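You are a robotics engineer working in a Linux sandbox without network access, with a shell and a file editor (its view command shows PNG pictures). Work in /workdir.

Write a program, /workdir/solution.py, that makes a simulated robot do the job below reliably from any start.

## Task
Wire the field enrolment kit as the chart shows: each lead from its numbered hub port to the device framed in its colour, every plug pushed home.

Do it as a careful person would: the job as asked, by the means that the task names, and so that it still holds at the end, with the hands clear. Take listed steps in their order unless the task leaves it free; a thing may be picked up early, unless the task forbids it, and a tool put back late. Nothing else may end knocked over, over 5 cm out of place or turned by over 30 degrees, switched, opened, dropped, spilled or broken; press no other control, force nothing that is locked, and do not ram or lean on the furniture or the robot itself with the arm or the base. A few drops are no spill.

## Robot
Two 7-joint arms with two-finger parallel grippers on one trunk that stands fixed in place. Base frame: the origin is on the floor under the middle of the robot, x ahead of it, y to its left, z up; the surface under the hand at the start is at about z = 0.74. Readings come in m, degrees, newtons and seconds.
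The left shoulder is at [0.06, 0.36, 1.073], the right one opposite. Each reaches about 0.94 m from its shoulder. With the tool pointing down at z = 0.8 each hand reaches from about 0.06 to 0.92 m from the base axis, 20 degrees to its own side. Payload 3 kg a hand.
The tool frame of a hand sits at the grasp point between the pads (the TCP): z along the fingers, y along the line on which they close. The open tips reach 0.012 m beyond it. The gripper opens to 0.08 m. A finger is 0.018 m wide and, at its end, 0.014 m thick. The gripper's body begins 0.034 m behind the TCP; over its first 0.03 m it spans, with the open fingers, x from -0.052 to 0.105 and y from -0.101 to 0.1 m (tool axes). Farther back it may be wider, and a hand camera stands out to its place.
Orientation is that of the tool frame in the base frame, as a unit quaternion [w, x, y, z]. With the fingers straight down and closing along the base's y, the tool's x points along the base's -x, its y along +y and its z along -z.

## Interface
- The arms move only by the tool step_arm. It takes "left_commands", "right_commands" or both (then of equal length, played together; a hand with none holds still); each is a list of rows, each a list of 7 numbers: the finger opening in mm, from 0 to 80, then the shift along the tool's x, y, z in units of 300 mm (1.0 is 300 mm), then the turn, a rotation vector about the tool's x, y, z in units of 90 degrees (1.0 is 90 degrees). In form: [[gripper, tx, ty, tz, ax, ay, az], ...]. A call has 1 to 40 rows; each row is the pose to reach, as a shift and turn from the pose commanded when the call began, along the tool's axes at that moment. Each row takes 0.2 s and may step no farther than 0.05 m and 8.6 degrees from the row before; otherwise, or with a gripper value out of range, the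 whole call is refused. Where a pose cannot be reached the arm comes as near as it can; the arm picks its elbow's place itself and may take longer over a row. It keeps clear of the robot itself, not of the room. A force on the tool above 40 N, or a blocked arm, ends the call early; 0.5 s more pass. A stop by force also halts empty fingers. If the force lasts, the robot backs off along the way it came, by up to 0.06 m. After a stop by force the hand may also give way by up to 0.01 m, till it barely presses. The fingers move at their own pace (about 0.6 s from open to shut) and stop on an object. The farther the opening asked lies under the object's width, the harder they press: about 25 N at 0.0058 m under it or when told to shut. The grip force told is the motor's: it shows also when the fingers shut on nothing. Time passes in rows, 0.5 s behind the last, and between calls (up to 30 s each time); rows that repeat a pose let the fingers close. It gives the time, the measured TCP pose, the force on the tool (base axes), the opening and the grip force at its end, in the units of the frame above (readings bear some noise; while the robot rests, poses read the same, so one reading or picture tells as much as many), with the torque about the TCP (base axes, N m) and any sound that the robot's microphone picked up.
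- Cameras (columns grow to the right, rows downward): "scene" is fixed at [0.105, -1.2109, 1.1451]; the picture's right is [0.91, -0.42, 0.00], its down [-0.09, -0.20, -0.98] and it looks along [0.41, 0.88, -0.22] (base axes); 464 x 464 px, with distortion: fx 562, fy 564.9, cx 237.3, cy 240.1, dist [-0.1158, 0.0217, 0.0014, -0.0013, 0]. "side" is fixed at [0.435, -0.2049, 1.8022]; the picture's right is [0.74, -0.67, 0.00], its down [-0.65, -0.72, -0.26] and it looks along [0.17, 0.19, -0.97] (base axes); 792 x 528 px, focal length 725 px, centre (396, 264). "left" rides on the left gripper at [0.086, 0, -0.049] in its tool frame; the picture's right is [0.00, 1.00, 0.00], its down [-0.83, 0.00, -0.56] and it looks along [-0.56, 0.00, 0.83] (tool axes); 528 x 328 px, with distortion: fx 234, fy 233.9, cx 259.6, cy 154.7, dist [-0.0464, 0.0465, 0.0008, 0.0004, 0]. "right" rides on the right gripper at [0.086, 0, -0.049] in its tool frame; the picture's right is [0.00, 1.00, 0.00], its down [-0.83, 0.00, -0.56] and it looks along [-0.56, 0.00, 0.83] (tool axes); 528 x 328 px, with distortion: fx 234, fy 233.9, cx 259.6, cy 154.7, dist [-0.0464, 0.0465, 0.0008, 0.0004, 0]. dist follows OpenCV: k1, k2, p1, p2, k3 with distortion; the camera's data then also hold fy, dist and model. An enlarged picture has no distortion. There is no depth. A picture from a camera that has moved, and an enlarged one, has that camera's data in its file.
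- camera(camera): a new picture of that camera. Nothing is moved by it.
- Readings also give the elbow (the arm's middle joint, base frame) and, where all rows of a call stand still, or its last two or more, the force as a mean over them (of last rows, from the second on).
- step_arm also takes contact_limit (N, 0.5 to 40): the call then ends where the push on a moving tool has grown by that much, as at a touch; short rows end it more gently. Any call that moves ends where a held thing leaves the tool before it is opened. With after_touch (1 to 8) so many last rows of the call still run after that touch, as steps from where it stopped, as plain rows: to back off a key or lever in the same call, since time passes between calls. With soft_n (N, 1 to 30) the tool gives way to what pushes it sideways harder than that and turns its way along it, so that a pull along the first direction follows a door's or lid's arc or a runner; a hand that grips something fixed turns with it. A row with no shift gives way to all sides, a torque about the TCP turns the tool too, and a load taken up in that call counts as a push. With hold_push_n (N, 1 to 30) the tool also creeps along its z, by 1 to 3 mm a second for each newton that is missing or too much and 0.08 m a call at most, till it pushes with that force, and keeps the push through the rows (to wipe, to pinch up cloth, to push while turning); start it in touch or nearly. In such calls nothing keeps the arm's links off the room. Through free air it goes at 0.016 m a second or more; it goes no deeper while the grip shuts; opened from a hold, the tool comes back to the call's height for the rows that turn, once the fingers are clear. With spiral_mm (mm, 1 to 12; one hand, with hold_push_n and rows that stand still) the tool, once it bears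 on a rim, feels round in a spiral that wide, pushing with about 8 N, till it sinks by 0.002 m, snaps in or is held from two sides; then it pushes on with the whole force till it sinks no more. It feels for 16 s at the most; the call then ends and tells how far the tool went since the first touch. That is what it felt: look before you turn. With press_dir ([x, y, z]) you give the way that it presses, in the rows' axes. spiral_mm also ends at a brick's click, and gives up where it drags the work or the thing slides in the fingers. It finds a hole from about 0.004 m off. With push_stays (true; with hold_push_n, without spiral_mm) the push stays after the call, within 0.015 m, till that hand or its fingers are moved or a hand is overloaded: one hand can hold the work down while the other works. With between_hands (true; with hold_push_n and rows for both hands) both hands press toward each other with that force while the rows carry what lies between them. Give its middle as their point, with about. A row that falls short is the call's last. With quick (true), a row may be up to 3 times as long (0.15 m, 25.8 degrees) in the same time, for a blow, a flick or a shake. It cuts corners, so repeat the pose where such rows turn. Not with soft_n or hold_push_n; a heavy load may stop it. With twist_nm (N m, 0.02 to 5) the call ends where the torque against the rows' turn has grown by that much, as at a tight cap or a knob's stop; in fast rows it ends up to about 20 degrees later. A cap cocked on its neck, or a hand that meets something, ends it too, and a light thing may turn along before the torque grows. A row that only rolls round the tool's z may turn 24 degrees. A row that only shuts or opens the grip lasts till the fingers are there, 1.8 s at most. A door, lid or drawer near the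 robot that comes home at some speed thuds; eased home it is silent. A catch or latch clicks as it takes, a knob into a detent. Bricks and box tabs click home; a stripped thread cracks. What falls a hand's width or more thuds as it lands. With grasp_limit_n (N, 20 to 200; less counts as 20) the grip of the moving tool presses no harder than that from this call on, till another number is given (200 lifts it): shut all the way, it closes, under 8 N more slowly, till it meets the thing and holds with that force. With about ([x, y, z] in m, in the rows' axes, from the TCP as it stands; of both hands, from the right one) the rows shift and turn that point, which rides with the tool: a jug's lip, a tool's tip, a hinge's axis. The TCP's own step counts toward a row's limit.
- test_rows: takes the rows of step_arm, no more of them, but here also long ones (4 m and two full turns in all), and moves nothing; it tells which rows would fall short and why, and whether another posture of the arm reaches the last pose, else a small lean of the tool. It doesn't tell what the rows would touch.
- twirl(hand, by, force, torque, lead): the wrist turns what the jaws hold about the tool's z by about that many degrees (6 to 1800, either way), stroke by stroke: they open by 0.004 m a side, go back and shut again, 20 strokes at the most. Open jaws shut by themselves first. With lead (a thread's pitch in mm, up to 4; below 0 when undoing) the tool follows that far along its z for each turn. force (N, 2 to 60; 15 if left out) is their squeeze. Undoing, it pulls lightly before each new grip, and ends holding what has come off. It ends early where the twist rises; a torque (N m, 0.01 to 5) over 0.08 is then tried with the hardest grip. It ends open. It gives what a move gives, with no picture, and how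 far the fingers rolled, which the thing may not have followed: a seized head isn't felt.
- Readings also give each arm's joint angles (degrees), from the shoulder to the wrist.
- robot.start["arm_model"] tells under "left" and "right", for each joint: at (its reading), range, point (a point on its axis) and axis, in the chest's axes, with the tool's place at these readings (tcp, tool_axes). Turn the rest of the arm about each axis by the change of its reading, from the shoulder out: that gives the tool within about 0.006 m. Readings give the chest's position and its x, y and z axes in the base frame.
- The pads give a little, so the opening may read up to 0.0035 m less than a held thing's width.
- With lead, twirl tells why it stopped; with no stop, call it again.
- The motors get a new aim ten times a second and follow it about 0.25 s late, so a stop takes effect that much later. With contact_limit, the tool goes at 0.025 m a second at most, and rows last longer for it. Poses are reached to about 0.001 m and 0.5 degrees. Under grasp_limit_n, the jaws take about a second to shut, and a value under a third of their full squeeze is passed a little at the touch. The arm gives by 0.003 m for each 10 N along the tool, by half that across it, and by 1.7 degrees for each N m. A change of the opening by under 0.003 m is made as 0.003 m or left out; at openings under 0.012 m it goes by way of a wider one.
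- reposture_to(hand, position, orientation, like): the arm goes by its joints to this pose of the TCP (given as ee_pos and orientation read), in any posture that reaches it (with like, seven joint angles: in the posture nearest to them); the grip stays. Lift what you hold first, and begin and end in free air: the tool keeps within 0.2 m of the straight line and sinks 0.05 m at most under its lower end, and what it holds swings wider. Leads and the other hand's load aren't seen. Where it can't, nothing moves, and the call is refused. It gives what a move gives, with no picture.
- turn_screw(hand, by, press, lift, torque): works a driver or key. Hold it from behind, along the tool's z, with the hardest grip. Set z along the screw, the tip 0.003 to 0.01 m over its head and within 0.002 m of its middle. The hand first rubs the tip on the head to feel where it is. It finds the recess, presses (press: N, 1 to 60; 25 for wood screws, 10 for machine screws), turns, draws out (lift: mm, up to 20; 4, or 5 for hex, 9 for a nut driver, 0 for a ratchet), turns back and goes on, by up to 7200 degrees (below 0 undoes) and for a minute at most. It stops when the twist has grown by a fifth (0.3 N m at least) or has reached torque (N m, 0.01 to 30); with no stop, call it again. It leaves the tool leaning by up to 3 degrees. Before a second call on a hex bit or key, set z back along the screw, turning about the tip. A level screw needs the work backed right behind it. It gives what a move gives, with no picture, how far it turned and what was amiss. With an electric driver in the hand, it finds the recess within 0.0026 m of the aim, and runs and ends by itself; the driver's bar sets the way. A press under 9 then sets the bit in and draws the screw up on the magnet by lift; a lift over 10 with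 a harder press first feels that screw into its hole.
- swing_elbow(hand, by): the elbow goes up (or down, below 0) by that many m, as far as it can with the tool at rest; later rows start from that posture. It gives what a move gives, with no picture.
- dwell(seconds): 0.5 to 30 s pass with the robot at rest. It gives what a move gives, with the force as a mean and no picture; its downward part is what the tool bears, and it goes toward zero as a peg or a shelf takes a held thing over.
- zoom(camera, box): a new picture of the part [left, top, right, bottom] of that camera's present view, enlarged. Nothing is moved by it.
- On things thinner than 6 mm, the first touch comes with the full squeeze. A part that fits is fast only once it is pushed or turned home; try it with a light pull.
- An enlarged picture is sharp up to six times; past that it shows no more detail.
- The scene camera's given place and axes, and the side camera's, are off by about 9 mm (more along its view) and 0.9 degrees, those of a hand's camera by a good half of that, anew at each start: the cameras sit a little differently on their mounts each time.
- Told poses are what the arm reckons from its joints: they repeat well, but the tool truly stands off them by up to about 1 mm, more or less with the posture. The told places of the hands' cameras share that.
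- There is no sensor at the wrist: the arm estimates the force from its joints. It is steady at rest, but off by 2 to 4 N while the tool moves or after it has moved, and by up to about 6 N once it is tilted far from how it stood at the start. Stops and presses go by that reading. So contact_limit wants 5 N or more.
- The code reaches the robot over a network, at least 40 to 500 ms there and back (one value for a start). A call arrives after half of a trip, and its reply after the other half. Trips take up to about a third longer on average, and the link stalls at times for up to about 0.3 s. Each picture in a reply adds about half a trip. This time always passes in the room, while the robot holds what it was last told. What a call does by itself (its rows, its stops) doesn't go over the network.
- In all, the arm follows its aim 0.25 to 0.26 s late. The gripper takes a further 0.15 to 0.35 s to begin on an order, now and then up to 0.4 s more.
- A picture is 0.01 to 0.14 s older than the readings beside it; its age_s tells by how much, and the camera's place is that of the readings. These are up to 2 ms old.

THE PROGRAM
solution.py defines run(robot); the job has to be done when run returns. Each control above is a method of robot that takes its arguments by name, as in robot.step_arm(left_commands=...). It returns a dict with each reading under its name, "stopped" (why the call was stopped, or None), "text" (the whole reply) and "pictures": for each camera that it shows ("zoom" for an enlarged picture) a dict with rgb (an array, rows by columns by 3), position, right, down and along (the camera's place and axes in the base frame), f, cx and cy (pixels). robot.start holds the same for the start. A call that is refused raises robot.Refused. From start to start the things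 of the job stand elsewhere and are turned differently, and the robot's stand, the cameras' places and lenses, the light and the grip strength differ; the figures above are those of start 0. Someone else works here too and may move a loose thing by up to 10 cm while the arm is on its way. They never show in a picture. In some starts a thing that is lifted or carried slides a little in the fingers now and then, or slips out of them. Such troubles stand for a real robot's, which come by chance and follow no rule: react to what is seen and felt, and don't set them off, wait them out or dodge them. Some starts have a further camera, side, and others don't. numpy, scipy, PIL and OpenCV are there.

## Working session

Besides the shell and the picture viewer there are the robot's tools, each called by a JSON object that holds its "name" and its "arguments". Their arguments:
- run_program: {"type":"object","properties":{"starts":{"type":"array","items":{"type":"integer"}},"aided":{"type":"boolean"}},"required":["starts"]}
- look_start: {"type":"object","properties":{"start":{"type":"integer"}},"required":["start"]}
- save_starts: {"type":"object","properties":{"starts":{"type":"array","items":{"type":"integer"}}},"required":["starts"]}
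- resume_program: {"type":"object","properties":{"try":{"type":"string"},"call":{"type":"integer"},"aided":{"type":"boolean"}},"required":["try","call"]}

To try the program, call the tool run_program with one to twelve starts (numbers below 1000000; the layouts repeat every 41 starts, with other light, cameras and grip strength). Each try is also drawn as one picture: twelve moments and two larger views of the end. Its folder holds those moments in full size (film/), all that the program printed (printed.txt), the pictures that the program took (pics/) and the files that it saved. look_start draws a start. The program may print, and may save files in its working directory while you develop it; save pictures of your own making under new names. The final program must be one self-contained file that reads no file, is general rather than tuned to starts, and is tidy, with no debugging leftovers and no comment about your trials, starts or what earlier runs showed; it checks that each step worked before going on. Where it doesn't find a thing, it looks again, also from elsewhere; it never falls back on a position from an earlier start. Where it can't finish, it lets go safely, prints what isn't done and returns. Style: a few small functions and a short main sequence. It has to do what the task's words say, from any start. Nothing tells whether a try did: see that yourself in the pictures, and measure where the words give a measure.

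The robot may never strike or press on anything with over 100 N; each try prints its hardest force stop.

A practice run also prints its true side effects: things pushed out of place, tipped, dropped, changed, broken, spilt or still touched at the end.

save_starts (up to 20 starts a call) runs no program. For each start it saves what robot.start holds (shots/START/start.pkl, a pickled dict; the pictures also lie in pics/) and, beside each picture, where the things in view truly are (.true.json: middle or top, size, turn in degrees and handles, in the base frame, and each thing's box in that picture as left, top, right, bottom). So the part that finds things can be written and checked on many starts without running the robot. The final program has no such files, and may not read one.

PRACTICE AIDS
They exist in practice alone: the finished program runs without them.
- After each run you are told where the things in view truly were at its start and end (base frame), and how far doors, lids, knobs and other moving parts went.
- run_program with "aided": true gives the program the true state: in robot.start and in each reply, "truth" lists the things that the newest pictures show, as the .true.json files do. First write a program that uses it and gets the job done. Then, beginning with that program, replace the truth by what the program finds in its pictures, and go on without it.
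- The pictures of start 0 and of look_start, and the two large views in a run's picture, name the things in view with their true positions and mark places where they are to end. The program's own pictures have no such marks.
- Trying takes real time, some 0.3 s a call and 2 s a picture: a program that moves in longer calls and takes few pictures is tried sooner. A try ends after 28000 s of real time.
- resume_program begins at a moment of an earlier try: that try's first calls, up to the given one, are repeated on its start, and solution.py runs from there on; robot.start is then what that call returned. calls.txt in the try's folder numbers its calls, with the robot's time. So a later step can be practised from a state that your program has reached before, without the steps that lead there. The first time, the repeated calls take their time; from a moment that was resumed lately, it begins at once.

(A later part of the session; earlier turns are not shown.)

```bash
cd /workdir && cat src/d_act.py
```

```text
# ---------------------------------------------------------------- the job's state

class Job:
    """The hands and the sockets' places and states. A socket is (colour, "hub" or "device")."""

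    def __init__(self, hands, chart, devices):
        self.hands, self.chart = hands, chart
        self.sockets = {(colour, "hub"): y for colour, y in zip(chart, PORT_Y)}
        self.sockets.update({(colour, "device"): y for colour, y in devices.items()})
        self.approached, self.filled, self.pushed_home = set(), set(), set()
        self.attempts, self.handled, self.rolled, self.tried = Counter(), Counter(), Counter(), Counter()

    def unfinished(self):
        return [socket for socket in self.sockets if socket not in self.filled & self.pushed_home]

    def loose_ends(self, colour):
        return 2 - sum(socket[0] == colour for socket in self.filled)

    def clearance(self, pose, opening):
        """The least distance (m) between a hand in this pose and the kit with its plugs."""
        span, unit = opening / 2 + 0.014, np.linspace(-1, 1, 21)
        outline = [mesh([-0.009, 0.009], span * unit, [0.012, -0.01]),
                   mesh([-0.020, 0.0, 0.020], 0.101 * unit, [-0.034, -0.05, -0.07, -0.09]),
                   mesh(-0.036 + 0.016 * unit, [-0.02, 0.0, 0.02], [-0.046, -0.06]),
                   mesh([0.06, 0.085, 0.105], [-0.03, 0.0, 0.03], [-0.04, -0.07])]
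        points = pose[:3] + np.vstack([part.reshape(-1, 3) for part in outline]) @ tool_axes(*pose[3:]).T
        blocks = [(0.0, 0.0, 0.16, HUB_HEIGHT)]
        blocks += [(0.0, y, 0.036, KINDS[colour].device) for (colour, end), y in self.sockets.items() if end != "hub"]
        blocks += [(-0.031, self.sockets[socket], KINDS[socket[0]].width / 2, PORT_Z + 0.0065) for socket in self.filled]
        return min(np.max([front - points[:, 0], np.abs(points[:, 1] - y) - half, points[:, 2] - top], 0).min()
                   for front, y, half, top in blocks)


def survey(job):
    """Map the leads and see which sockets are filled; look again from elsewhere while a plug is missing."""
    scene, job.filled = Scene(), set()
    first = 1 if min(job.hands, key=lambda hand: abs(hand.pose[1])).pose[1] > 0 else -1
    places = [(-0.165, 0.25 * first, 0.28), (-0.165, -0.25 * first, 0.28), (-0.14, 0.0, 0.24),
              (-0.11, 0.36, 0.2), (-0.11, -0.36, 0.2), (-0.24, 0.3, 0.24), (-0.24, -0.3, 0.24)]
    for count, place in enumerate(places):
        sure = [plug.colour for plug in scene.plugs if plug.score > 0.68]
        if count >= 2 and all(sure.count(colour) >= job.loose_ends(colour) for colour in KINDS):
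            break
        pose = np.array([*place, 0, -15, 0])
        hand = max(job.hands, key=lambda each: each.spare_reach(pose))
        if travel(job, hand, pose, grip=80) or hand.off_by(pose) < 0.08:
            view = hand.look()
            scene.add(view)
            job.filled |= {socket for socket in job.approached if sees_plug_in(view, socket[0], job.sockets[socket])}
    scene.plugs = [plug for colour in KINDS
                   for plug in [each for each in scene.plugs if each.colour == colour][:job.loose_ends(colour)]]
    return scene


def make_way(job, hand, y):
    for other in job.hands:
        if other is not hand and other.side * (other.pose[1] - y) < 0.42:
            other.park()


def travel(job, hand, *poses, **options):
    """Move the empty hand over the kit and the leads to the first pose and on. Returns whether it got there."""
    goal = np.array(poses[0])
    make_way(job, hand, goal[1])
    for again in (False, True):
        if again or abs(hand.reading("joint angles")[2]) > 70:
            hand.unwind()
        height = max(0.125, min(hand.pose[2], goal[2]))
        hand.move([*hand.pose[:2], max(hand.pose[2], height)], [*goal[:2], max(goal[2], height), *goal[3:]], *poses,
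                  hold=1, **options)
        if hand.off_by(poses[-1]) < 0.005:
            return True
    return False


# ---------------------------------------------------------------- picking up

# A hold: the hand's pitch, its place back from and to the left of a plug's middle, and its spin from the plug's heading.
Hold = namedtuple("Hold", "pitch back left spin cost")
Grasp = namedtuple("Grasp", "hand pose opening back left spin cost")
SOCKET_HOLDS = [Hold(pitch, back, 0.0, 0, cost) for pitch, back, cost in (
    (14, 0.006, 0.0), (14, 0.010, 0.1), (23, 0.007, 0.1), (28, 0.010, 0.2), (32, 0.009, 0.25))]
# These only serve to lay a plug elsewhere: a pinch on its two end faces or across its corners, which gets at
# a plug right beside the kit, and holds from the front or on the cord.
HOLDS = SOCKET_HOLDS + [Hold(pitch, 0.0, -way * offset, 90 * way, cost) for way in (1, -1) for pitch, offset, cost in (
    (25, 0.0085, 0.9), (32, 0.0102, 1.0), (14, 0.007, 1.05), (32, 0.0135, 1.1))]
HOLDS += [Hold(30, 0.0, 0.0, way * spin, 1.3) for way in (1, -1) for spin in (25, 42, 138, 155)]
HOLDS += [Hold(14, back, 0.0, spin, 1.2 + abs(back) * 5)
          for back in (-0.009, 0.003, 0.044, 0.06, 0.076, 0.092) for spin in (0, 180)]
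HOLDS += [Hold(30, back, 0.0, spin, 1.8) for back in (0.048, 0.072, 0.096) for spin in (35, -35, 145, -145)]


def on_cord(hold):
    return hold.back > HALF_BODY


def on_ends(hold):
    return abs(hold.spin) == 90


def fits_socket(hold):
    return hold.spin == 0 and 0.005 < hold.back < HALF_BODY


def on_sides(hold):
    return hold.spin % 180 == 0 and not on_cord(hold)


def girth(hold, kind):
    return CORD_WIDTH if on_cord(hold) else np.abs(direction(hold.spin)) @ [kind.width, 2 * HALF_BODY]


def low_edge(pitch):
    """How far the fingertips' lowest edge lies under the TCP."""
    return direction(pitch) @ [0.012, 0.009]


def plugs_within(scene, frame, forward, sideways):
    """Whether a plug reaches into a box that is given ahead of and to both sides of a frame."""
    for plug in scene.plugs:
        kind = KINDS[plug.colour]
        outline = along(plug, np.linspace(-0.019, HALF_BODY + 0.6 * kind.tip, 14)[:, None],
                        np.linspace(-0.5, 0.5, 5) * kind.width).reshape(-1, 2)
        ahead, left = ((outline - [frame.x, frame.y]) @ turn("z", frame.heading)[:2, :2]).T
        if ((forward[0] < ahead) & (ahead < forward[1]) & (np.abs(left) < sideways)).any():
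            return True
    return False


def pose_at(spot, grasp):
    """The hand's pose that lays the held plug on a spot."""
    yaw = grasp.pose[3] + wrap(spot.heading + grasp.spin - grasp.pose[3])
    return np.array([*along(spot, -grasp.back, grasp.left), grasp.pose[2], yaw, grasp.pose[4], 0])


def socket_pose(job, socket, grasp, gap=0.0):
    """The hand's pose with the held plug's body this far before its socket."""
    rise = grasp.pose[2] - KINDS[socket[0]].height / 2
    return np.array([-gap - HALF_BODY - grasp.back, job.sockets[socket], PORT_Z + rise, 0, grasp.pose[4], 0])


def can_insert(job, socket, grasp):
    home = socket_pose(job, socket, grasp)
    return (fits_socket(grasp) and home[4] > 5 and grasp.hand.spare_reach(home) > -0.002
            and job.clearance(home, KINDS[socket[0]].width) > 0.001)


def hold_place(scene, plug, hold):
    """The hand's place and yaw for this hold."""
    if not on_cord(hold):
        return Plug(plug.colour, *along(plug, -hold.back, hold.left), plug.heading + hold.spin, 0)
    cord, index = scene.trace(plug), round((hold.back - 0.024) / 0.004)
    ahead = cord[index - 2] - cord[index + 2]
    return Plug(plug.colour, *cord[index], np.degrees(np.arctan2(ahead[1], ahead[0])) + hold.spin, 0)


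def plan_hold(scene, cords, plug, hold):
    """The hand's place, its opening, the fingertips' height and the cost of the other cords there; or None."""
    kind, place, pads = KINDS[plug.colour], hold_place(scene, plug, hold), np.linspace(-0.007, 0.013, 10)[:, None]
    opening = girth(hold, kind) + (0.005 if hold.spin % 180 == 0 else 0.02 if on_cord(hold) else 0.007)
    reach, across = opening / 2 + 0.0145, np.linspace(-1, 1, 31)
    if plugs_within(scene.without(plug), place, pads[[0, -1], 0], reach):
        return None
    if on_ends(hold):
        over = scene.read(cords, along(plug, 0.022 * across[:, None] - 0.011, 0.3 * kind.width * across)).mean()
        return place, opening, kind.height - 0.0058 - 0.6 * (abs(hold.left) - 0.0095), 20 * over
    under = scene.read(cords, along(place, pads, reach * across)).mean()
    over = scene.read(cords, along(place, pads, 0.3 * girth(hold, kind) * across)).mean()
    if on_cord(hold):
        return place, opening, 0.0005, 12 * under + 8 * over
    return place, opening, 0.004 if under > 0.02 else 0.001, 2 * under + 8 * over


def plan_grasps(job, scene, plug, socket, holds=HOLDS):
    """The ways to take this plug for this socket, the best first."""
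    cords, grasps = scene.others(plug.colour), []
    for hold in holds:
        plan = plan_hold(scene, cords, plug, hold)
        for hand in job.hands if plan else ():
            place, opening, height, crowding = plan
            yaw = wrap(place.heading + 45 * hand.side) - 45 * hand.side
            pose = np.array([place.x, place.y, height + low_edge(hold.pitch), yaw, hold.pitch, 0])
            if hand.spare_reach(pose) > 0 and job.clearance(pose, opening) > (0.001 if on_ends(hold) else 0.003):
                grasp = Grasp(hand, pose, opening, *hold[1:])
                spare = min(hand.spare_reach(socket_pose(job, socket, grasp)), hand.spare_reach(pose))
                tried = job.tried[socket, hand, hold.back, hold.spin]
                relay = fits_socket(grasp) and not can_insert(job, socket, grasp)
                strain = 0.008 * max(abs(yaw) - 120, 0) - 0.3 * spare
                grasps.append(grasp._replace(cost=hold.cost + crowding + strain + 0.35 * tried + 0.9 * relay))
    return sorted(grasps, key=lambda grasp: grasp.cost)


def grips(hand, size, give=0.0017):
    """Whether the shut fingers hold something of this size."""
    return -give < hand.reading("opening") - size < give - 0.001


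def holding(grasp, kind):
    if on_sides(grasp):
        return grips(grasp.hand, kind.width) or grips(grasp.hand, kind.height)
    least = girth(grasp, kind) if on_ends(grasp) or on_cord(grasp) else kind.height
    return least - 0.003 < grasp.hand.reading("opening") < girth(grasp, kind) + 0.002


def look_closely(job, plug, socket, grasp):
    """Look at the plug from close by, if need be from elsewhere. Returns the best grasp for what is seen, or None."""
    hand, target = grasp.hand, [*(grasp.pose[:2] + [plug.x, plug.y]) / 2, 0.005]
    yaw = np.clip(grasp.pose[3], -100, 100)
    for pose in (aim(target, yaw, -15, 0.21), aim(target, yaw, 10, 0.22), aim(target, 0, 10, 0.22)):
        if hand.spare_reach(np.array(pose)) > 0 and travel(job, hand, pose, grip=1000 * grasp.opening):
            scene = Scene((max(plug.x - 0.14, -0.37), min(plug.x + 0.14, -0.002)), (plug.y - 0.14, plug.y + 0.14))
            for seen in scene.add(hand.look([100, 5, 420, 235])).plugs:
                if seen.colour == plug.colour and np.hypot(seen.x - plug.x, seen.y - plug.y) < 0.02:
                    return min(plan_grasps(job, scene, seen, socket), default=None,
                               key=lambda each: each.cost + 0.2 * (each.hand is not hand))
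    return None


def pick(job, grasp, kind):
    """Come down on the plug and take it. Returns the grasp as it came out, or None."""
    hand, above = grasp.hand, grasp.pose + [0, 0, 0.016, 0, 0, 0]
    if not travel(job, hand, above + [0, 0, 0.035, 0, 0, 0], grip=1000 * grasp.opening):
        return None
    hand.move(above, step=0.018, hold=1)
    if hand.off_by(above) < 0.003:
        hand.move(grasp.pose, step=0.004, contact_limit=7)
    if hand.off_by(grasp.pose) < (0.011 if on_ends(grasp) else 0.007):
        hand.shift(grip=0, hold=1, touching=True)
        if holding(grasp, kind):
            return grasp._replace(pose=hand.measured())
        hand.shift(grip=1000 * grasp.opening, hold=1)
    hand.shift(dz=0.06)
    return None


# ---------------------------------------------------------------- plugging in and laying down

def carry(job, hand, goal):
    """Take the held plug to a pose before the kit, by a way that lays the slack cord down without a twist."""
    start, across = hand.pose, goal[1] - hand.pose[1]
    make_way(job, hand, goal[1])
    bight = [min(start[0] + 0.25 * abs(across), -0.1), start[1] + 0.4 * across, 0.062, 0.4 * start[3]]
    front = [np.clip(start[0], -0.16, -0.14), goal[1], 0.06, *goal[3:]]
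    hand.move([*start[:2], 0.04], bight, front, goal, step=0.03, hold=1)
    return hand.off_by(goal) < 0.005


def regauge(grasp, kind):
    """The grasp, corrected by a picture of how the plug really sits between the fingers."""
    hand = grasp.hand
    pose = hand.measured()
    pivot = pose[:3] + 0.008 * tool_axes(*pose[3:])[:, 2]
    middle = pose[:3] + [grasp.back, 0, kind.height / 2 - grasp.pose[2]]
    lift, tilt = see_held(hand.look([170, 195, 362, 314]), pivot, middle, kind)
    if abs(tilt) <= 5:
        return grasp._replace(pose=grasp.pose - [0, 0, lift + 0.02 * direction(tilt)[1], 0, 0, 0])
    back, _, up = middle - pivot + turn("y", tilt) @ (pivot - pose[:3] + [0, 0, lift])
    return grasp._replace(back=back, pose=np.array([*grasp.pose[:2], kind.height / 2 - up, 0, pose[4] - tilt, 0]))


def push_home(hand, rim):
    """Push the plug ever harder until it snaps in, unless its tip stays on the socket's rim."""
    for force in (16, 20, 24, 28, 31, 33):
        x = hand.measured()[0]
        if hand.snapped or (force > 24 and x < rim + 0.004):
            break
        hand.move([x + force / 3300], step=0.004, hold=1, touching=True)
    return hand.snapped


def let_go(hand, kind):
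    hand.move(hand.measured()[:1], touching=True)
    hand.shift(grip=1000 * kind.width + 6, hold=1)
    hand.move(hand.pose[:3] + [-0.004, 0, 0.02], hand.pose[:3] + [-0.02, 0, 0.06])


def plug_in(job, socket, grasp):
    """Carry the held plug to its socket and push it home. Returns the grasp as it is now."""
    hand, kind = grasp.hand, KINDS[socket[0]]
    job.approached.add(socket)
    arrived = carry(job, hand, socket_pose(job, socket, grasp, kind.tip + 0.022))
    for feel in (False, True):
        if not arrived or not grips(hand, kind.width):
            break
        grasp = regauge(grasp, kind)
        if not can_insert(job, socket, grasp):
            break
        rim, hand.snapped = socket_pose(job, socket, grasp, kind.tip), False
        hand.move(rim - [0.012, 0, 0, 0, 0, 0], rim - [0.005, 0, 0, 0, 0, 0], hold=1)
        hand.move(socket_pose(job, socket, grasp), step=0.002, contact_limit=7)
        if feel:
            hand.shift(hold=9, hold_push_n=18, spiral_mm=4, press_dir=tool_axes(*hand.pose[3:])[0].tolist())
            hand.pose = hand.measured()
        if push_home(hand, rim[0]):
            let_go(hand, kind)
            job.pushed_home.add(socket)
            break
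        hand.move([rim[0] - 0.008], rim - [0.022, 0, 0, 0, 0, 0], step=0.01, hold=1)
    return grasp


def reseat(job, socket):
    """Take hold of a plug that sits in its socket without having been heard to snap in, and push it home."""
    kind = KINDS[socket[0]]
    job.filled.remove(socket)
    for hand, pitch in itertools.product(job.hands, (14, 23, 29)):
        grasp = Grasp(hand, np.array([0, 0, 0.001 + low_edge(pitch), 0, pitch, 0]), 0, 0.009, 0, 0, 0)
        pose = socket_pose(job, socket, grasp, 0.002)
        if can_insert(job, socket, grasp) and travel(job, hand, pose + [-0.004, 0, 0.03, 0, 0, 0],
                                                     grip=1000 * kind.width + 6):
            hand.move(pose, step=0.004, contact_limit=7)
            hand.shift(grip=0, hold=1, touching=True)
            if grips(hand, kind.width):
                hand.snapped = False
                push_home(hand, -np.inf)
                job.pushed_home.add(socket)
            return let_go(hand, kind)


def far_end(job, scene, plug):
    """Where the other end of this plug's lead is, and whether it is plugged in."""
    for socket in job.filled:
        if socket[0] == plug.colour:
            return np.array([-2 * HALF_BODY, job.sockets[socket]]), True
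    ends = [[other.x, other.y] for other in scene.plugs if other.colour == plug.colour and other != plug]
    return np.array(ends[0] if ends else scene.trace(plug, CORD_SPAN)[-1]), False


def cramp(job, socket, y):
    """By how much a device end at y lies too near its empty hub port for the cord to come to rest without a loop."""
    colour, end = socket
    if end == "hub" or (colour, "hub") in job.filled:
        return 0.0
    return max(0.27 - np.sign(job.sockets[socket]) * (y - job.sockets[colour, "hub"]), 0.0)


def easy_to_take(job, scene, spot, socket):
    """Whether a plug on this spot can be taken straight to its socket, even if its cord turns it a little."""
    return all(any(can_insert(job, socket, grasp) for grasp in plan_grasps(job, scene, turned, socket, SOCKET_HOLDS))
               for turned in (spot._replace(heading=spot.heading + swing) for swing in (-15, 15)))


def free_spot(job, scene, plug, socket, grasp, stretch):
    """The hand's pose that lays the held plug where it is easy to take again, with its cord stretched if asked."""
    hand, (anchor, plugged), spots = grasp.hand, far_end(job, scene, plug), []
    cords, unit, room = scene.others(plug.colour), np.linspace(-1, 1, 13), 0.05 if stretch else 0.032
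    taut = CORD_SPAN if stretch else np.hypot(plug.x - anchor[0], plug.y - anchor[1])
    for x, y in itertools.product(np.arange(-0.262, -0.11, 0.009), np.arange(-0.51, 0.52, 0.015)):
        span, outward = np.hypot(x - anchor[0], y - anchor[1]), np.degrees(np.arctan2(y - anchor[1], x - anchor[0]))
        if (plugged and span > CORD_SPAN) or np.hypot(x - plug.x, y - plug.y) < 0.03:
            continue
        for heading in {outward} if stretch else {np.clip(plug.heading, -most, most) for most in (100, 75, 50)}:
            spot = Plug(plug.colour, x, y, heading, 0)
            pose = pose_at(spot, grasp)
            under = scene.read(cords, along(spot, 0.03 * unit[:, None], 0.8 * room * unit)).mean(0)
            cost = (0.6 * np.linalg.norm(pose[:2] - hand.pose[:2]) + 0.003 * abs(wrap(heading - plug.heading))
                    + under.mean() + 3 * under[3:10].mean() + (4 if stretch else 1) * max(taut - span, 0)
                    + max(span - CORD_SPAN - 0.05, 0) + 5 * cramp(job, socket, y) + 2 * max(-0.22 - x, 0))
            spots.append((cost, spot))
    free = []
    for _, spot in sorted(spots):
        pose = pose_at(spot, grasp)
        if (hand.spare_reach(pose) > 0 and not plugs_within(scene, spot, (-0.036 - grasp.back, 0.036), room)
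                and job.clearance(pose, grasp.opening) > 0.003 + 0.03 * stretch):
            if easy_to_take(job, scene, spot, socket):
                return pose
            free.append(pose)
    return free[0] if free else pose_at(plug, grasp)


def roll_flat(hand, kind, way):
    """Roll the plug between the fingers off its side, to the left or right, with a rising stroke of one pad."""
    aside = way * np.append(direction(hand.pose[3] + 90), 0.0)
    start = [*hand.pose[:2], 0.003 + low_edge(hand.pose[4])] + (0.021 - kind.height / 2) * aside
    hand.shift(grip=46, hold=2)
    hand.move(start, start + 0.03 * aside + [0, 0, 0.016], step=0.004)


def lay_down(job, scene, plug, socket, grasp):
    """Lay the held plug on a free spot. One that lay on its side is rolled flat there, with its cord stretched."""
    hand, kind = grasp.hand, KINDS[plug.colour]
    grasp = grasp._replace(pose=np.array([*grasp.pose[:3], hand.pose[3], max(grasp.pose[4], -20), 0]))
    on_side = on_sides(grasp) and not grips(hand, kind.width)
    pose = free_spot(job, scene.without(plug), plug, socket, grasp, on_side)
    make_way(job, hand, pose[1])
    x, y, z = hand.pose[:3]
    high = pose[2] + 0.03
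    hand.move([x - 0.002, y, max(z, high - 0.012)], [min(x, -0.08), y, high], [*pose[:2], high, *pose[3:]],
              step=0.02, contact_limit=12)
    hand.move([*hand.pose[:2], pose[2]], step=0.004, contact_limit=7)
    if on_side and job.clearance(hand.pose, grasp.opening) > 0.03:
        roll_flat(hand, kind, (-1) ** job.rolled[socket])
        job.rolled[socket] += 1
    else:
        hand.shift(grip=1000 * grasp.opening + 4, hold=3)
    hand.shift(dz=0.06)
```

```bash
cd /workdir && cat src/e_plan.py && cat src/xdev.py && cat ed.py b.sh st.sh
```

```text
# ---------------------------------------------------------------- the order of work

def lies_over(scene, upper, lower):
    """How much more of the second cord than of the first is hidden where the two meet."""
    widths = [scene.masks[colour].sum(0) for colour in (upper, lower)]
    lines = []
    for colour, width in zip((upper, lower), widths):
        seen = np.flatnonzero(width > 2)
        middle = np.arange(len(scene.points)) @ scene.masks[colour][:, seen] / width[seen]
        lines.append(np.interp(np.arange(len(width)), seen, middle, left=np.nan, right=np.nan))
    meeting = np.abs(lines[0] - lines[1]) < 2.5
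    return np.minimum(widths[0], 4)[meeting].sum() - np.minimum(widths[1], 4)[meeting].sum()


def hub_order(job, scene):
    """The order for the hub ends that leaves no cord hooked round another."""
    ends = {}
    for colour in KINDS:
        plugs = sorted((plug for plug in scene.plugs if plug.colour == colour), key=lambda plug: -plug.y)
        ends[colour] = (plugs[0], plugs[-1]) if plugs else (Plug(colour, -0.2, 0, 0, 0),) * 2
    sides = {colour: np.sign(job.sockets[colour, "device"]) for colour in KINDS}
    wishes = []
    for one, other in itertools.combinations(KINDS, 2):
        (a, b), (c, d) = ends[one], ends[other]
        nearer = [np.interp(y, [b.y, a.y], [b.x, a.x]) > np.interp(y, [d.y, c.y], [d.x, c.x])
                  for y in (min(a.y, c.y), max(b.y, d.y))]
        if nearer[0] == nearer[1]:
            first = nearer[0]
        else:
            first = lies_over(scene, one, other) > 0
            if sides[one] != sides[other] and nearer[0] == (sides[one] < 0):
                first = not first
        apart = abs(job.sockets[one, "hub"] - job.sockets[other, "hub"])
        weight = 0.3 if sides[one] == sides[other] else 1 + (apart / 0.1) ** 3
        wishes.append((one, other, weight) if first else (other, one, weight))
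    return min(itertools.permutations(KINDS),
               key=lambda order: sum(weight for one, other, weight in wishes if order.index(one) > order.index(other)))


def loose_plugs(job, scene):
    """The loose plug for each empty socket: of a lead's two, the one on the device's side goes to the device."""
    plugs = {}
    for colour in KINDS:
        ends = sorted((plug for plug in scene.plugs if plug.colour == colour),
                      key=lambda plug: plug.y * job.sockets[colour, "device"])
        plugs.update(zip([(colour, end) for end in ("hub", "device") if (colour, end) not in job.filled], ends))
    return plugs


def handle(job, scene, plug, socket, planned, insert):
    """Take a plug and plug it in if that is asked and the hold allows it; else lay it where it is easier to take."""
    kind, grasp = KINDS[plug.colour], look_closely(job, plug, socket, planned)
    planned = grasp or planned
    job.tried[socket, planned.hand, planned.back, planned.spin] += 1
    job.handled[socket] += 1
    job.pushed_home.discard(socket)
    grasp = grasp and pick(job, grasp, kind)
    if grasp and insert and grips(grasp.hand, kind.width) and can_insert(job, socket, grasp):
        grasp = plug_in(job, socket, grasp)
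    if grasp and socket not in job.pushed_home and grasp.hand.reading("opening") > 0.002:
        lay_down(job, scene, plug, socket, grasp)


def make_room(job, scene, socket):
    """Move one plug that lies too near its hub port or under this socket. Returns whether there was one."""
    for other, plug in loose_plugs(job, scene).items():
        below = other != socket and plug.x > -0.07 and abs(plug.y - job.sockets[socket]) < 0.06
        if (below or cramp(job, other, plug.y) > 0.11) and job.handled[other] < 3:
            for grasp in plan_grasps(job, scene, plug, other)[:1]:
                if grasp.cost < 2:
                    handle(job, scene, plug, other, grasp, False)
                    return True
    return False


def advance(job, scene, socket):
    """One attempt to bring a plug nearer to being home in this socket. Returns whether there was anything to try."""
    plugs = loose_plugs(job, scene)
    if socket in job.filled:
        reseat(job, socket)
    elif socket in plugs:
        near = [each for each, plug in plugs.items()
                if np.hypot(plug.x - plugs[socket].x, plug.y - plugs[socket].y) < 0.055]
        ways = [(each, grasp) for each in near for grasp in plan_grasps(job, scene, plugs[each], each)]
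        if not ways:
            return False
        each, grasp = min(ways, key=lambda way: way[1].cost + 1.5 * (way[0] != socket))
        handle(job, scene, plugs[each], each, grasp, each == socket)
    else:
        return False
    job.attempts[socket] += 1
    return True


def wire(job, order):
    """Plug in the hub ends in this order and then the device ends; a stubborn one waits for the others."""
    sockets = [(colour, "hub") for colour in order]
    sockets += sorted(((colour, "device") for colour in KINDS), key=lambda socket: abs(job.sockets[socket]))
    while True:
        scene = survey(job)
        todo = [socket for socket in sockets if socket in job.unfinished() and job.attempts[socket] < MOST_ATTEMPTS]
        todo.sort(key=lambda socket: job.attempts[socket] // 6)
        if not any(make_room(job, scene, socket) or advance(job, scene, socket) for socket in todo):
            return


def prepare(robot, hands):
    """Find the hub, the chart and the devices. Returns the job, or None."""
    if not find_hub(robot, hands):
        return None
    hands = [hand for hand in hands if calibrate(take_turn(hands, hand))]
    chart = hands and read_chart(hands[-1])
    devices = chart and find_devices(hands)
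    return Job(hands, chart, devices) if devices else None


def withdraw(hand):
    """Set down whatever the hand still holds and take it clear of the kit."""
    with contextlib.suppress(hand.robot.Refused):
        if hand.grip == 0 and hand.reading("opening") > 0.002:
            hand.move([min(hand.pose[0], -0.1)], [min(hand.pose[0], -0.1), hand.pose[1], 0.02], contact_limit=10)
            hand.shift(grip=30, hold=2)
        hand.park()


def run(robot):
    hands, job = [Hand(robot, "left"), Hand(robot, "right")], None
    try:
        job = prepare(robot, hands)
        if job:
            wire(job, hub_order(job, survey(job)))
    except robot.Refused as refusal:
        print("The robot refused a call:", refusal)
    for hand in hands:
        withdraw(hand)
    if job is None:
        print("Not done: the hub, its chart or the devices could not be made out; no lead is plugged in.")
        return
    for colour, end in job.unfinished():
        print(f"Not done: the {colour} lead is not home in its {end} socket.")

# ================================================================ dev
import time, pickle, inspect, base64
np.set_printoptions(suppress=True, linewidth=200, precision=4)
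LIMIT = 5000
N = [0]; T0 = time.time(); G = {'t': 0}
def log(*a):
    with open('log.txt', 'a') as f: print('[%d t=%.0f r=%.0f]' % (N[0], G['t'], time.time() - T0), *a, file=f)
def mm(p): return '(' + ' '.join('%.1f' % (v * (1000 if i < 3 else 1)) for i, v in enumerate(p)) + ')'
def ps(p): return '%s(%.0f %.0f %.0f %.2f)' % (p.colour[:3], p.x * 1e3, p.y * 1e3, p.heading, p.score)
def js(h): return 'J' + str(h.reading('joint angles').round().astype(int).tolist()).replace(' ', '')
def truth(job, *cols):
    h = job.hands[0]; out = []
    for t in h.robot.truth or []:
        if 'plug' in t['name'] and (not cols or t['name'].split()[0] in cols):
            c = turn('z', -h.frame[3]) @ (np.array(t['centre']) - h.frame[:3])
            out.append('%s%s y%.0f t%.0f' % (t['name'][:3], mm(c), wrap(t['yaw'] + 90), t['tilt']))
    log('TRUTH', '; '.join(out))
class Spy:
    def __init__(s, r):
        s.r = r; s.start = r.start; s.Refused = r.Refused; s.truth = r.start.get('truth')
    def __getattr__(s, k):
        f = getattr(s.r, k)
        def g(**kw):
            L = f(**kw); N[0] += 1; G['t'] = L.get('t', G['t'])
            if 'truth' in L and L['truth']: s.truth = L['truth']
            for l in L['text'].split('\n'):
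                if not l.startswith(('t:', 'left_', 'right_', 'chest', 'left joints', 'right joints')) and 'stops so far' not in l and l.strip() and k in ('step_arm', 'reposture_to', 'swing_elbow') and 'as was asked' not in l and not l.startswith('done'):
                    log('      >', l[:150])
            return L
        return g
_look = Hand.look
def look(s, box=None):
    v = _look(s, box)
    pickle.dump((v.picture, s.frame, s.mount, s.name, s.measured(), s.robot.truth, G.get('ctx')), open('p%03d_%s.pkl' % (N[0], inspect.stack()[1].function), 'wb'))
    return v
Hand.look = look
_move = Hand.move
def move(s, *w, **k):
    r = _move(s, *w, **k)
    if 'contact_limit' in k or 'hold_push_n' in k or k.get('touching') or not r:
        log('    ', s.name[0], 'to', mm(w[-1]), 'at', mm(s.measured()), 'F', s.force().round(0), 'op %.1f' % (1e3 * s.reading('opening')), '' if r else 'STOP')
    return r
Hand.move = move
def spy(name, before=None, after=None):
    f = globals()[name]
    def g(*a, **k):
        if name == 'survey' and time.time() - T0 > LIMIT: raise a[0].hands[0].robot.Refused('dev time limit')
        if before: log(name, before(*a, **k))
        r = f(*a, **k)
        if after: log(name, '->', after(r, *a))
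        return r
    globals()[name] = g
def gs(g): return g and '%s %s b%.0f s%d c%.2f' % (g.hand.name[0], mm(g.pose), g.back * 1e3, g.spin, g.cost)
def _sv(r, job):
    G['job'] = job
    pickle.dump(dict(hands=[(h.name, h.frame, h.mount) for h in job.hands], chart=job.chart, sockets=job.sockets, done=job.filled & job.pushed_home, order=G.get('order'), plugs=[tuple(p) for p in r.plugs]), open('s%03d.pkl' % N[0], 'wb'))
    now = sorted(r.plugs, key=lambda p: (p.y < 0, -p.x)); old = G.get('plugs', []); G['plugs'] = now
    same = lambda p, ps_: any(p.colour == q.colour and np.hypot(p.x - q.x, p.y - q.y) < 0.004 and abs(wrap(p.heading - q.heading)) < 8 for q in ps_)
    odd = [t for t in (job.hands[0].robot.truth or []) if 'plug' in t['name'] and 0.7475 < t['centre'][2] < 0.77]
    return '%d: ' % len(now) + ' '.join(ps(p) for p in now if not same(p, old)) + ''.join(' ^%s%.0f' % (t['name'][:3], (t['centre'][2] - .74) * 1e3) for t in odd)
spy('survey', None, _sv)
spy('calibrate', None, lambda r, h: (h.name, r, h.frame, h.mount))
spy('find_devices', None, lambda r, *a: r and {k: round(float(v) * 1e3, 1) for k, v in r.items()})
spy('read_chart', None, lambda r, *a: r)
spy('hub_order', None, lambda r, *a: G.update(order=r) or r)
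spy('handle', lambda job, scene, plug, socket, g, ins: '%s %s %s %s' % (ps(plug), socket[1], gs(g), '' if ins else 'ASIDE'))
spy('look_closely', None, lambda r, *a: gs(r))
spy('pick', None, lambda r, *a: 'ok' if r else 'MISS')
spy('plug_in', lambda job, socket, g: G.update(sock=socket) or socket, lambda r, job, socket, g: socket in job.pushed_home)
_rg = regauge
def regauge(g, kind):
    G['ctx'] = (G['sock'], g.pose, g.back, 0); return _rg(g, kind)
spy('see_held', None, lambda r, *a: 'lift %.1f tilt %.0f' % (r[0] * 1e3, r[1]))
spy('lay_down', lambda job, scene, plug, *a: ps(plug))
spy('free_spot', None, lambda r, *a: (mm(r), a[-1]))
_un = Hand.unwind
def unwind(s):
    a = js(s); _un(s); log('unwind', s.name, a, js(s))
Hand.unwind = unwind
spy('roll_flat', None, lambda r, h, k, way: way * 1e-3)
spy('reseat', lambda job, s: s)
STATE = None
MODE = None
_run = run
def run(robot):
    robot = Spy(robot)
    if STATE:
        st = pickle.loads(base64.b64decode(STATE)); N[0] = st['n']
        hands = []
        for name, frame, mount in st['hands']:
            h = Hand(robot, name); h.mount = mount; h.set_frame(frame); hands.append(h)
        job = Job(hands, st['chart'], {c: y for (c, e), y in st['sockets'].items() if e == 'device'}); job.pushed_home = set(st['done']); job.filled = set(st['done'])
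        job.approached = set(st['done'])
        G['order'] = st['order']
        if 'experiment' in globals(): return experiment(job)
        order = st['order']
        if not order: order = hub_order(job, survey(job))
        wire(job, order)
        for h in job.hands: withdraw(h)
    else:
        _run(robot); job = G.get('job')
    log('DONE', job and job.unfinished()); print('DONE', job and job.unfinished())
def sub(f,a,b,n=1):
    f='src/'+{'a':'a_base','b':'b_kit','c':'c_scene','d':'d_act','e':'e_plan','x':'xdev'}[f]+'.py'
    s=open(f).read(); assert s.count(a)>=1,(f,a); assert n==0 or s.count(a)==n,(s.count(a),a); open(f,'w').write(s.replace(a,b))
def func(f,name,text):
    "replace a top-level function/class or a method"
    import re
    f='src/'+{'a':'a_base','b':'b_kit','c':'c_scene','d':'d_act','e':'e_plan','x':'xdev'}[f]+'.py'
    L=open(f).read().split('\n')
    i=[k for k,l in enumerate(L) if re.match(r'\s*(def|class) %s\b'%name,l)]; assert len(i)==1,(name,i); i=i[0]
    ind=len(L[i])-len(L[i].lstrip()); j=i+1
    while j<len(L) and (not L[j].strip() or len(L[j])-len(L[j].lstrip())>ind): j+=1
    while not L[j-1].strip(): j-=1
    L[i:j]=text.strip('\n').split('\n') if text.strip() else []
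    open(f,'w').write('\n'.join(L))
#!/bin/bash
cd /workdir; cat src/[a-f]_*.py "$@" > solution.py
#!/bin/bash
# st.sh RUN CALL [extra files]: build solution.py for a resume from that survey
cd /workdir; r=$(ls -d runs/$1*|head -1); n=$2; shift; shift
python3 - <<P > src/xstate.py
import pickle,base64
st=pickle.load(open('$r/s%03d.pkl'%$n,'rb')); st['n']=$n; st.pop('plugs',None)
print('STATE = %r'%base64.b64encode(pickle.dumps(st)).decode())
P
./b.sh src/xdev.py src/xstate.py "$@"
```

```bash
cd /workdir && cat src/c_scene.py
```

```text
# ---------------------------------------------------------------- seeing the leads

def nearest_colour(tint, centre):
    """The index in KINDS of the vivid colour that lies in the same direction from this centre as a tint, or -1."""
    turns = np.stack([np.abs(np.angle((tint - centre) * np.conj(kind.tint - centre))) if name != "white"
                      else np.full(tint.shape, np.inf) for name, kind in KINDS.items()])
    return np.where(turns.min(0) < 0.6, turns.argmin(0), -1)


def lead_masks(top, table):
    """For each colour, how surely (0 to 1) each pixel of a top view shows that lead."""
    tint, light = chroma(top, table)
    white, strength = KINDS["white"].tint, np.abs(tint)
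    bare = ((strength < 0.16) & (light > 0.3)).astype(np.float32)[..., None]
    share = cv2.blur(bare, (51, 51))
    faint, bright = chroma(top, (cv2.blur(top * bare, (51, 51)) + 0.02 * table) / (share[..., None] + 0.02))
    # A thin cord's tint is mixed with the table's, and that of a plug's glossy top with white.
    plain = np.where(light > 0.15, nearest_colour(tint, 0), -1)
    vivid = (strength > 0.17) | ((faint.real > 0.05) & (faint.imag < -0.02) & (bright > 0.95))
    glossy = np.where((light > 0.3) & vivid & (np.abs(tint - white) > 0.2), nearest_colour(tint, white), -1)
    masks = {name: cv2.morphologyEx(np.uint8(glossy == index), cv2.MORPH_OPEN, np.ones((7, 7)))
             for index, name in enumerate(KINDS)}
    plain[np.any(list(masks.values()), 0)] = -1
    for index, (name, kind) in enumerate(KINDS.items()):
        masks[name] = np.maximum(masks[name], np.clip((strength / abs(kind.tint) - 0.4) / 0.3, 0, 1) * (plain == index))
    masks["white"] = (np.clip((-faint.real - 0.06) / 0.07, 0, 1) * np.clip((bright - 0.85) / 0.25, 0, 1)
                      * (strength < 0.48) * (np.abs(tint.imag) < 0.11) * (share > 0.2))
    return masks


def along(plug, forward, sideways):
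    """Points (x, y) given ahead of and to the left of a plug's middle."""
    cos, sin = direction(plug.heading)
    return np.stack([plug.x + forward * cos - sideways * sin, plug.y + forward * sin + sideways * cos], -1)


class Scene:
    """A map of the table in front of the kit, in millimetres: a mask for each lead, and the loose plugs."""

    def __init__(self, xs=(-0.34, -0.002), ys=(-0.58, 0.58)):
        self.points = mesh(np.arange(*xs, 0.001), np.arange(*ys, 0.001), 0.0055)
        self.masks = {name: np.zeros(self.points.shape[:2], np.float32) for name in KINDS}
        self.seen_from = np.full(self.points.shape[:2], np.inf)
        self.plugs = []

    def read(self, mask, points):
        index = np.moveaxis((points - self.points[0, 0, :2]) / 0.001, -1, 0)
        return ndimage.map_coordinates(mask, index, order=1)

    def others(self, colour):
        return np.max([mask for name, mask in self.masks.items() if name != colour], 0)

    def without(self, plug):
        rest = copy.copy(self)
        rest.plugs = [other for other in self.plugs if other != plug]
        return rest

    def add(self, view):
        top = view.sample(self.points)
        visible = ndimage.minimum_filter(top.sum(2), 5) > 0
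        distance = np.where(visible, np.linalg.norm(self.points - view.origin, axis=-1), np.inf)
        closer, self.seen_from = distance < self.seen_from, np.minimum(distance, self.seen_from)
        for name, mask in lead_masks(top, table_colour(view)).items():
            mask = (mask * visible).astype(np.float32)
            self.masks[name][closer] = mask[closer]
            self.plugs += self.find_plugs(name, mask, view)
        kept = []
        for plug in sorted(self.plugs, key=lambda each: -each.score):
            if all(np.hypot(plug.x - other.x, plug.y - other.y) > (0.024 if plug.colour == other.colour else 0.008)
                   for other in kept):
                kept.append(plug)
        self.plugs = kept
        return self

    def find_plugs(self, colour, mask, view):
        bulk = cv2.GaussianBlur(mask, (0, 0), 4.0)
        peaks = np.argwhere((bulk == cv2.dilate(bulk, np.ones((21, 21)))) & (bulk > 0.55))
        peaks = sorted(peaks, key=lambda peak: -bulk[tuple(peak)])[:8]
        kind = KINDS[colour]
        plugs = [self.fit_plug(colour, mask, view, *self.points[tuple(peak)][:2], *section)
                 for peak in peaks for section in ((kind.width, kind.height), (kind.height, kind.width))]
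        return [plug for plug in plugs if plug.score > 0.6 and plug.x > TABLE_EDGE]

    def fit_plug(self, colour, mask, view, x, y, width, height):
        """Fit the outline of a plug's body, with the cord leaving it at the back, to a lead's mask."""
        slant = (np.array([x, y]) - view.origin[:2]) / view.origin[2]
        smear, unit, heading = slant * (height / 2 - 0.001), np.linspace(-1, 1, 5), 0.0
        for reach, swing, count in ((0.009, 180, 37), (0.003, 12, 9), (0.001, 3, 7)):
            shifts = np.linspace(-reach, reach, 7)
            trials = mesh(x + shifts, y + shifts, heading + np.linspace(-swing, swing, count)).reshape(-1, 3)
            plugs = Plug(colour, *trials.T[..., None], 0)
            cos, sin = direction(plugs.heading)
            long = HALF_BODY + np.abs(smear[0] * cos + smear[1] * sin)
            wide = width / 2 + np.abs(smear[1] * cos - smear[0] * sin)

            def mean(forward, sideways):
                return self.read(mask, along(plugs, forward, sideways)).mean(1)

            def edges(gap):
                ends = np.array([-0.36, 0.36]) * width
                return (mean(0.011 * unit, wide + gap) + mean(0.011 * unit, -wide - gap)
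                        + 0.4 * mean(long + gap, ends) + mean(-long - gap, ends)) / 3.4

            boot = mean(-long - 0.004 + 0.002 * unit, 0.0) - mean(long + 0.004 + 0.002 * unit, 0.0)
            cord = mean(-0.030 + 0.008 * unit, 0.0) - mean(0.034 + 0.006 * unit, 0.0)
            scores = (0.55 * edges(-0.0015) + 0.25 * mean(0.012 * unit, 0.0) - 0.6 * edges(0.002)
                      + 0.05 * boot + 0.14 * cord + 0.01 * np.sign(y) * sin[:, 0])
            x, y, heading = trials[scores.argmax()]
        return Plug(colour, *([x, y] - slant * (height / 2 - self.points[0, 0, 2])), wrap(heading), scores.max())

    def overhang(self, colour):
        """Stand-ins for a plug that hangs over the table's edge: the place where its cord leaves the table, if any."""
        seen = self.points[(self.masks[colour] > 0.5) & (self.points[..., 0] > TABLE_EDGE)][:, :2]
        rim = seen[seen[:, 0] < TABLE_EDGE + 0.008]
        if len(rim) < 20:
            return []
        place = rim[np.argsort(rim[:, 1])[len(rim) // 2]]
        outward = place - seen[np.linalg.norm(seen - place, axis=1) < 0.05].mean(0)
        return [Plug(colour, *place, bearing(outward), UNSEEN)]

    def trace(self, plug, length=0.16):
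        """Points every 4 mm along the cord behind a plug."""
        points, heading = [along(plug, -0.024, 0.0)], plug.heading + 180
        across = np.linspace(-0.006, 0.006, 13)
        while len(points) * 0.004 < length:
            ahead = Plug(plug.colour, *points[-1], heading, 0)
            weight = self.read(self.masks[plug.colour], along(ahead, 0.004, across))
            offset = weight @ across / (weight.sum() + 0.5)
            points.append(along(ahead, 0.004, offset))
            heading += 0.3 * np.degrees(offset / 0.004)
        return np.array(points)


def sees_plug_in(view, colour, y):
    """Whether a plug of this colour stands out from the socket at y."""
    kind = KINDS[colour]
    top = mesh(np.linspace(-0.027, -0.009, 10), y + np.linspace(-0.3, 0.3, 5) * kind.width, PORT_Z + kind.height / 2)
    tint, light = chroma(view.sample(top), table_colour(view))
    alike = (np.abs(tint - kind.tint) < 0.33) & (light > (0.9 if colour == "white" else 0.42))
    return np.sum(alike.mean(1) > 0.7) >= 4


def edge_contrast(view, points, step):
    """How sharply (0 to 1) the colour changes across these points, in the direction of the step."""
    sides = np.array([view.sample(points + step), view.sample(points - step)])
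    change = np.log((sides[0] + 12) / (sides[1] + 12)) * (sides.sum(-1, keepdims=True) > 0).all(0)
    size = np.linalg.norm(change - 0.6 * change.mean(-1, keepdims=True), axis=-1)
    return np.minimum(size / 0.25, 0.85) + 0.15 * size / (size + 0.3)


def see_held(view, pivot, middle, kind):
    """By how much a held plug sits higher (m) and tips its nose up (degrees) about a pivot than it should."""
    view.rgb = cv2.GaussianBlur(view.rgb, (0, 0), 1.2)
    trials = mesh(np.arange(-0.007, 0.007, 0.00025), [-0.0012, 0.0, 0.0012], np.arange(-12, 60)).reshape(-1, 3)
    lift, aside, tilt = trials.T
    cos, sin = direction(tilt)

    def line(forward, up):
        x, _, z = middle - pivot + [forward, 0, up]
        points = pivot + np.stack([x * cos - z * sin, aside, x * sin + z * cos + lift], -1)
        return points[:, None] + mesh(0.0, kind.width * np.array([-0.38, -0.31, 0.31, 0.38]), 0.0)

    def hues(points):
        shades = np.log(12 + view.sample(points))
        return shades - shades.mean(-1, keepdims=True)

    long, high, step = HALF_BODY - 0.0008, kind.height / 2 - 0.0003, np.array([0, 0, 0.0005])
    edges = edge_contrast(view, line(long, high), step) + edge_contrast(view, line(-long, -high), step)
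    inside = hues(np.hstack([line(long, high - 0.001), line(0, high), line(-long, high), line(-long, 0),
                             line(-long, 0.001 - high)]))
    mottle = np.linalg.norm(inside.std(1), axis=-1)
    # Where the top is taken to be seen edge on, none of the plug's colour may show above it.
    own, above = inside.mean(1), hues(line(long, high + 0.0012)).mean(1)
    edge_on = np.radians(tilt) + np.arctan2(view.origin[2] - pivot[2], pivot[0] - view.origin[0]) < 0.1
    spill = edge_on * np.clip((own * above).sum(1) / ((own * own).sum(1) + 0.1) - 0.15, 0, 0.4)
    best = np.argmax(edges.mean(1) - 2 * mottle - 2 * spill - 0.007 * np.abs(tilt) - 25 * np.abs(lift))
    return lift[best], tilt[best]
```

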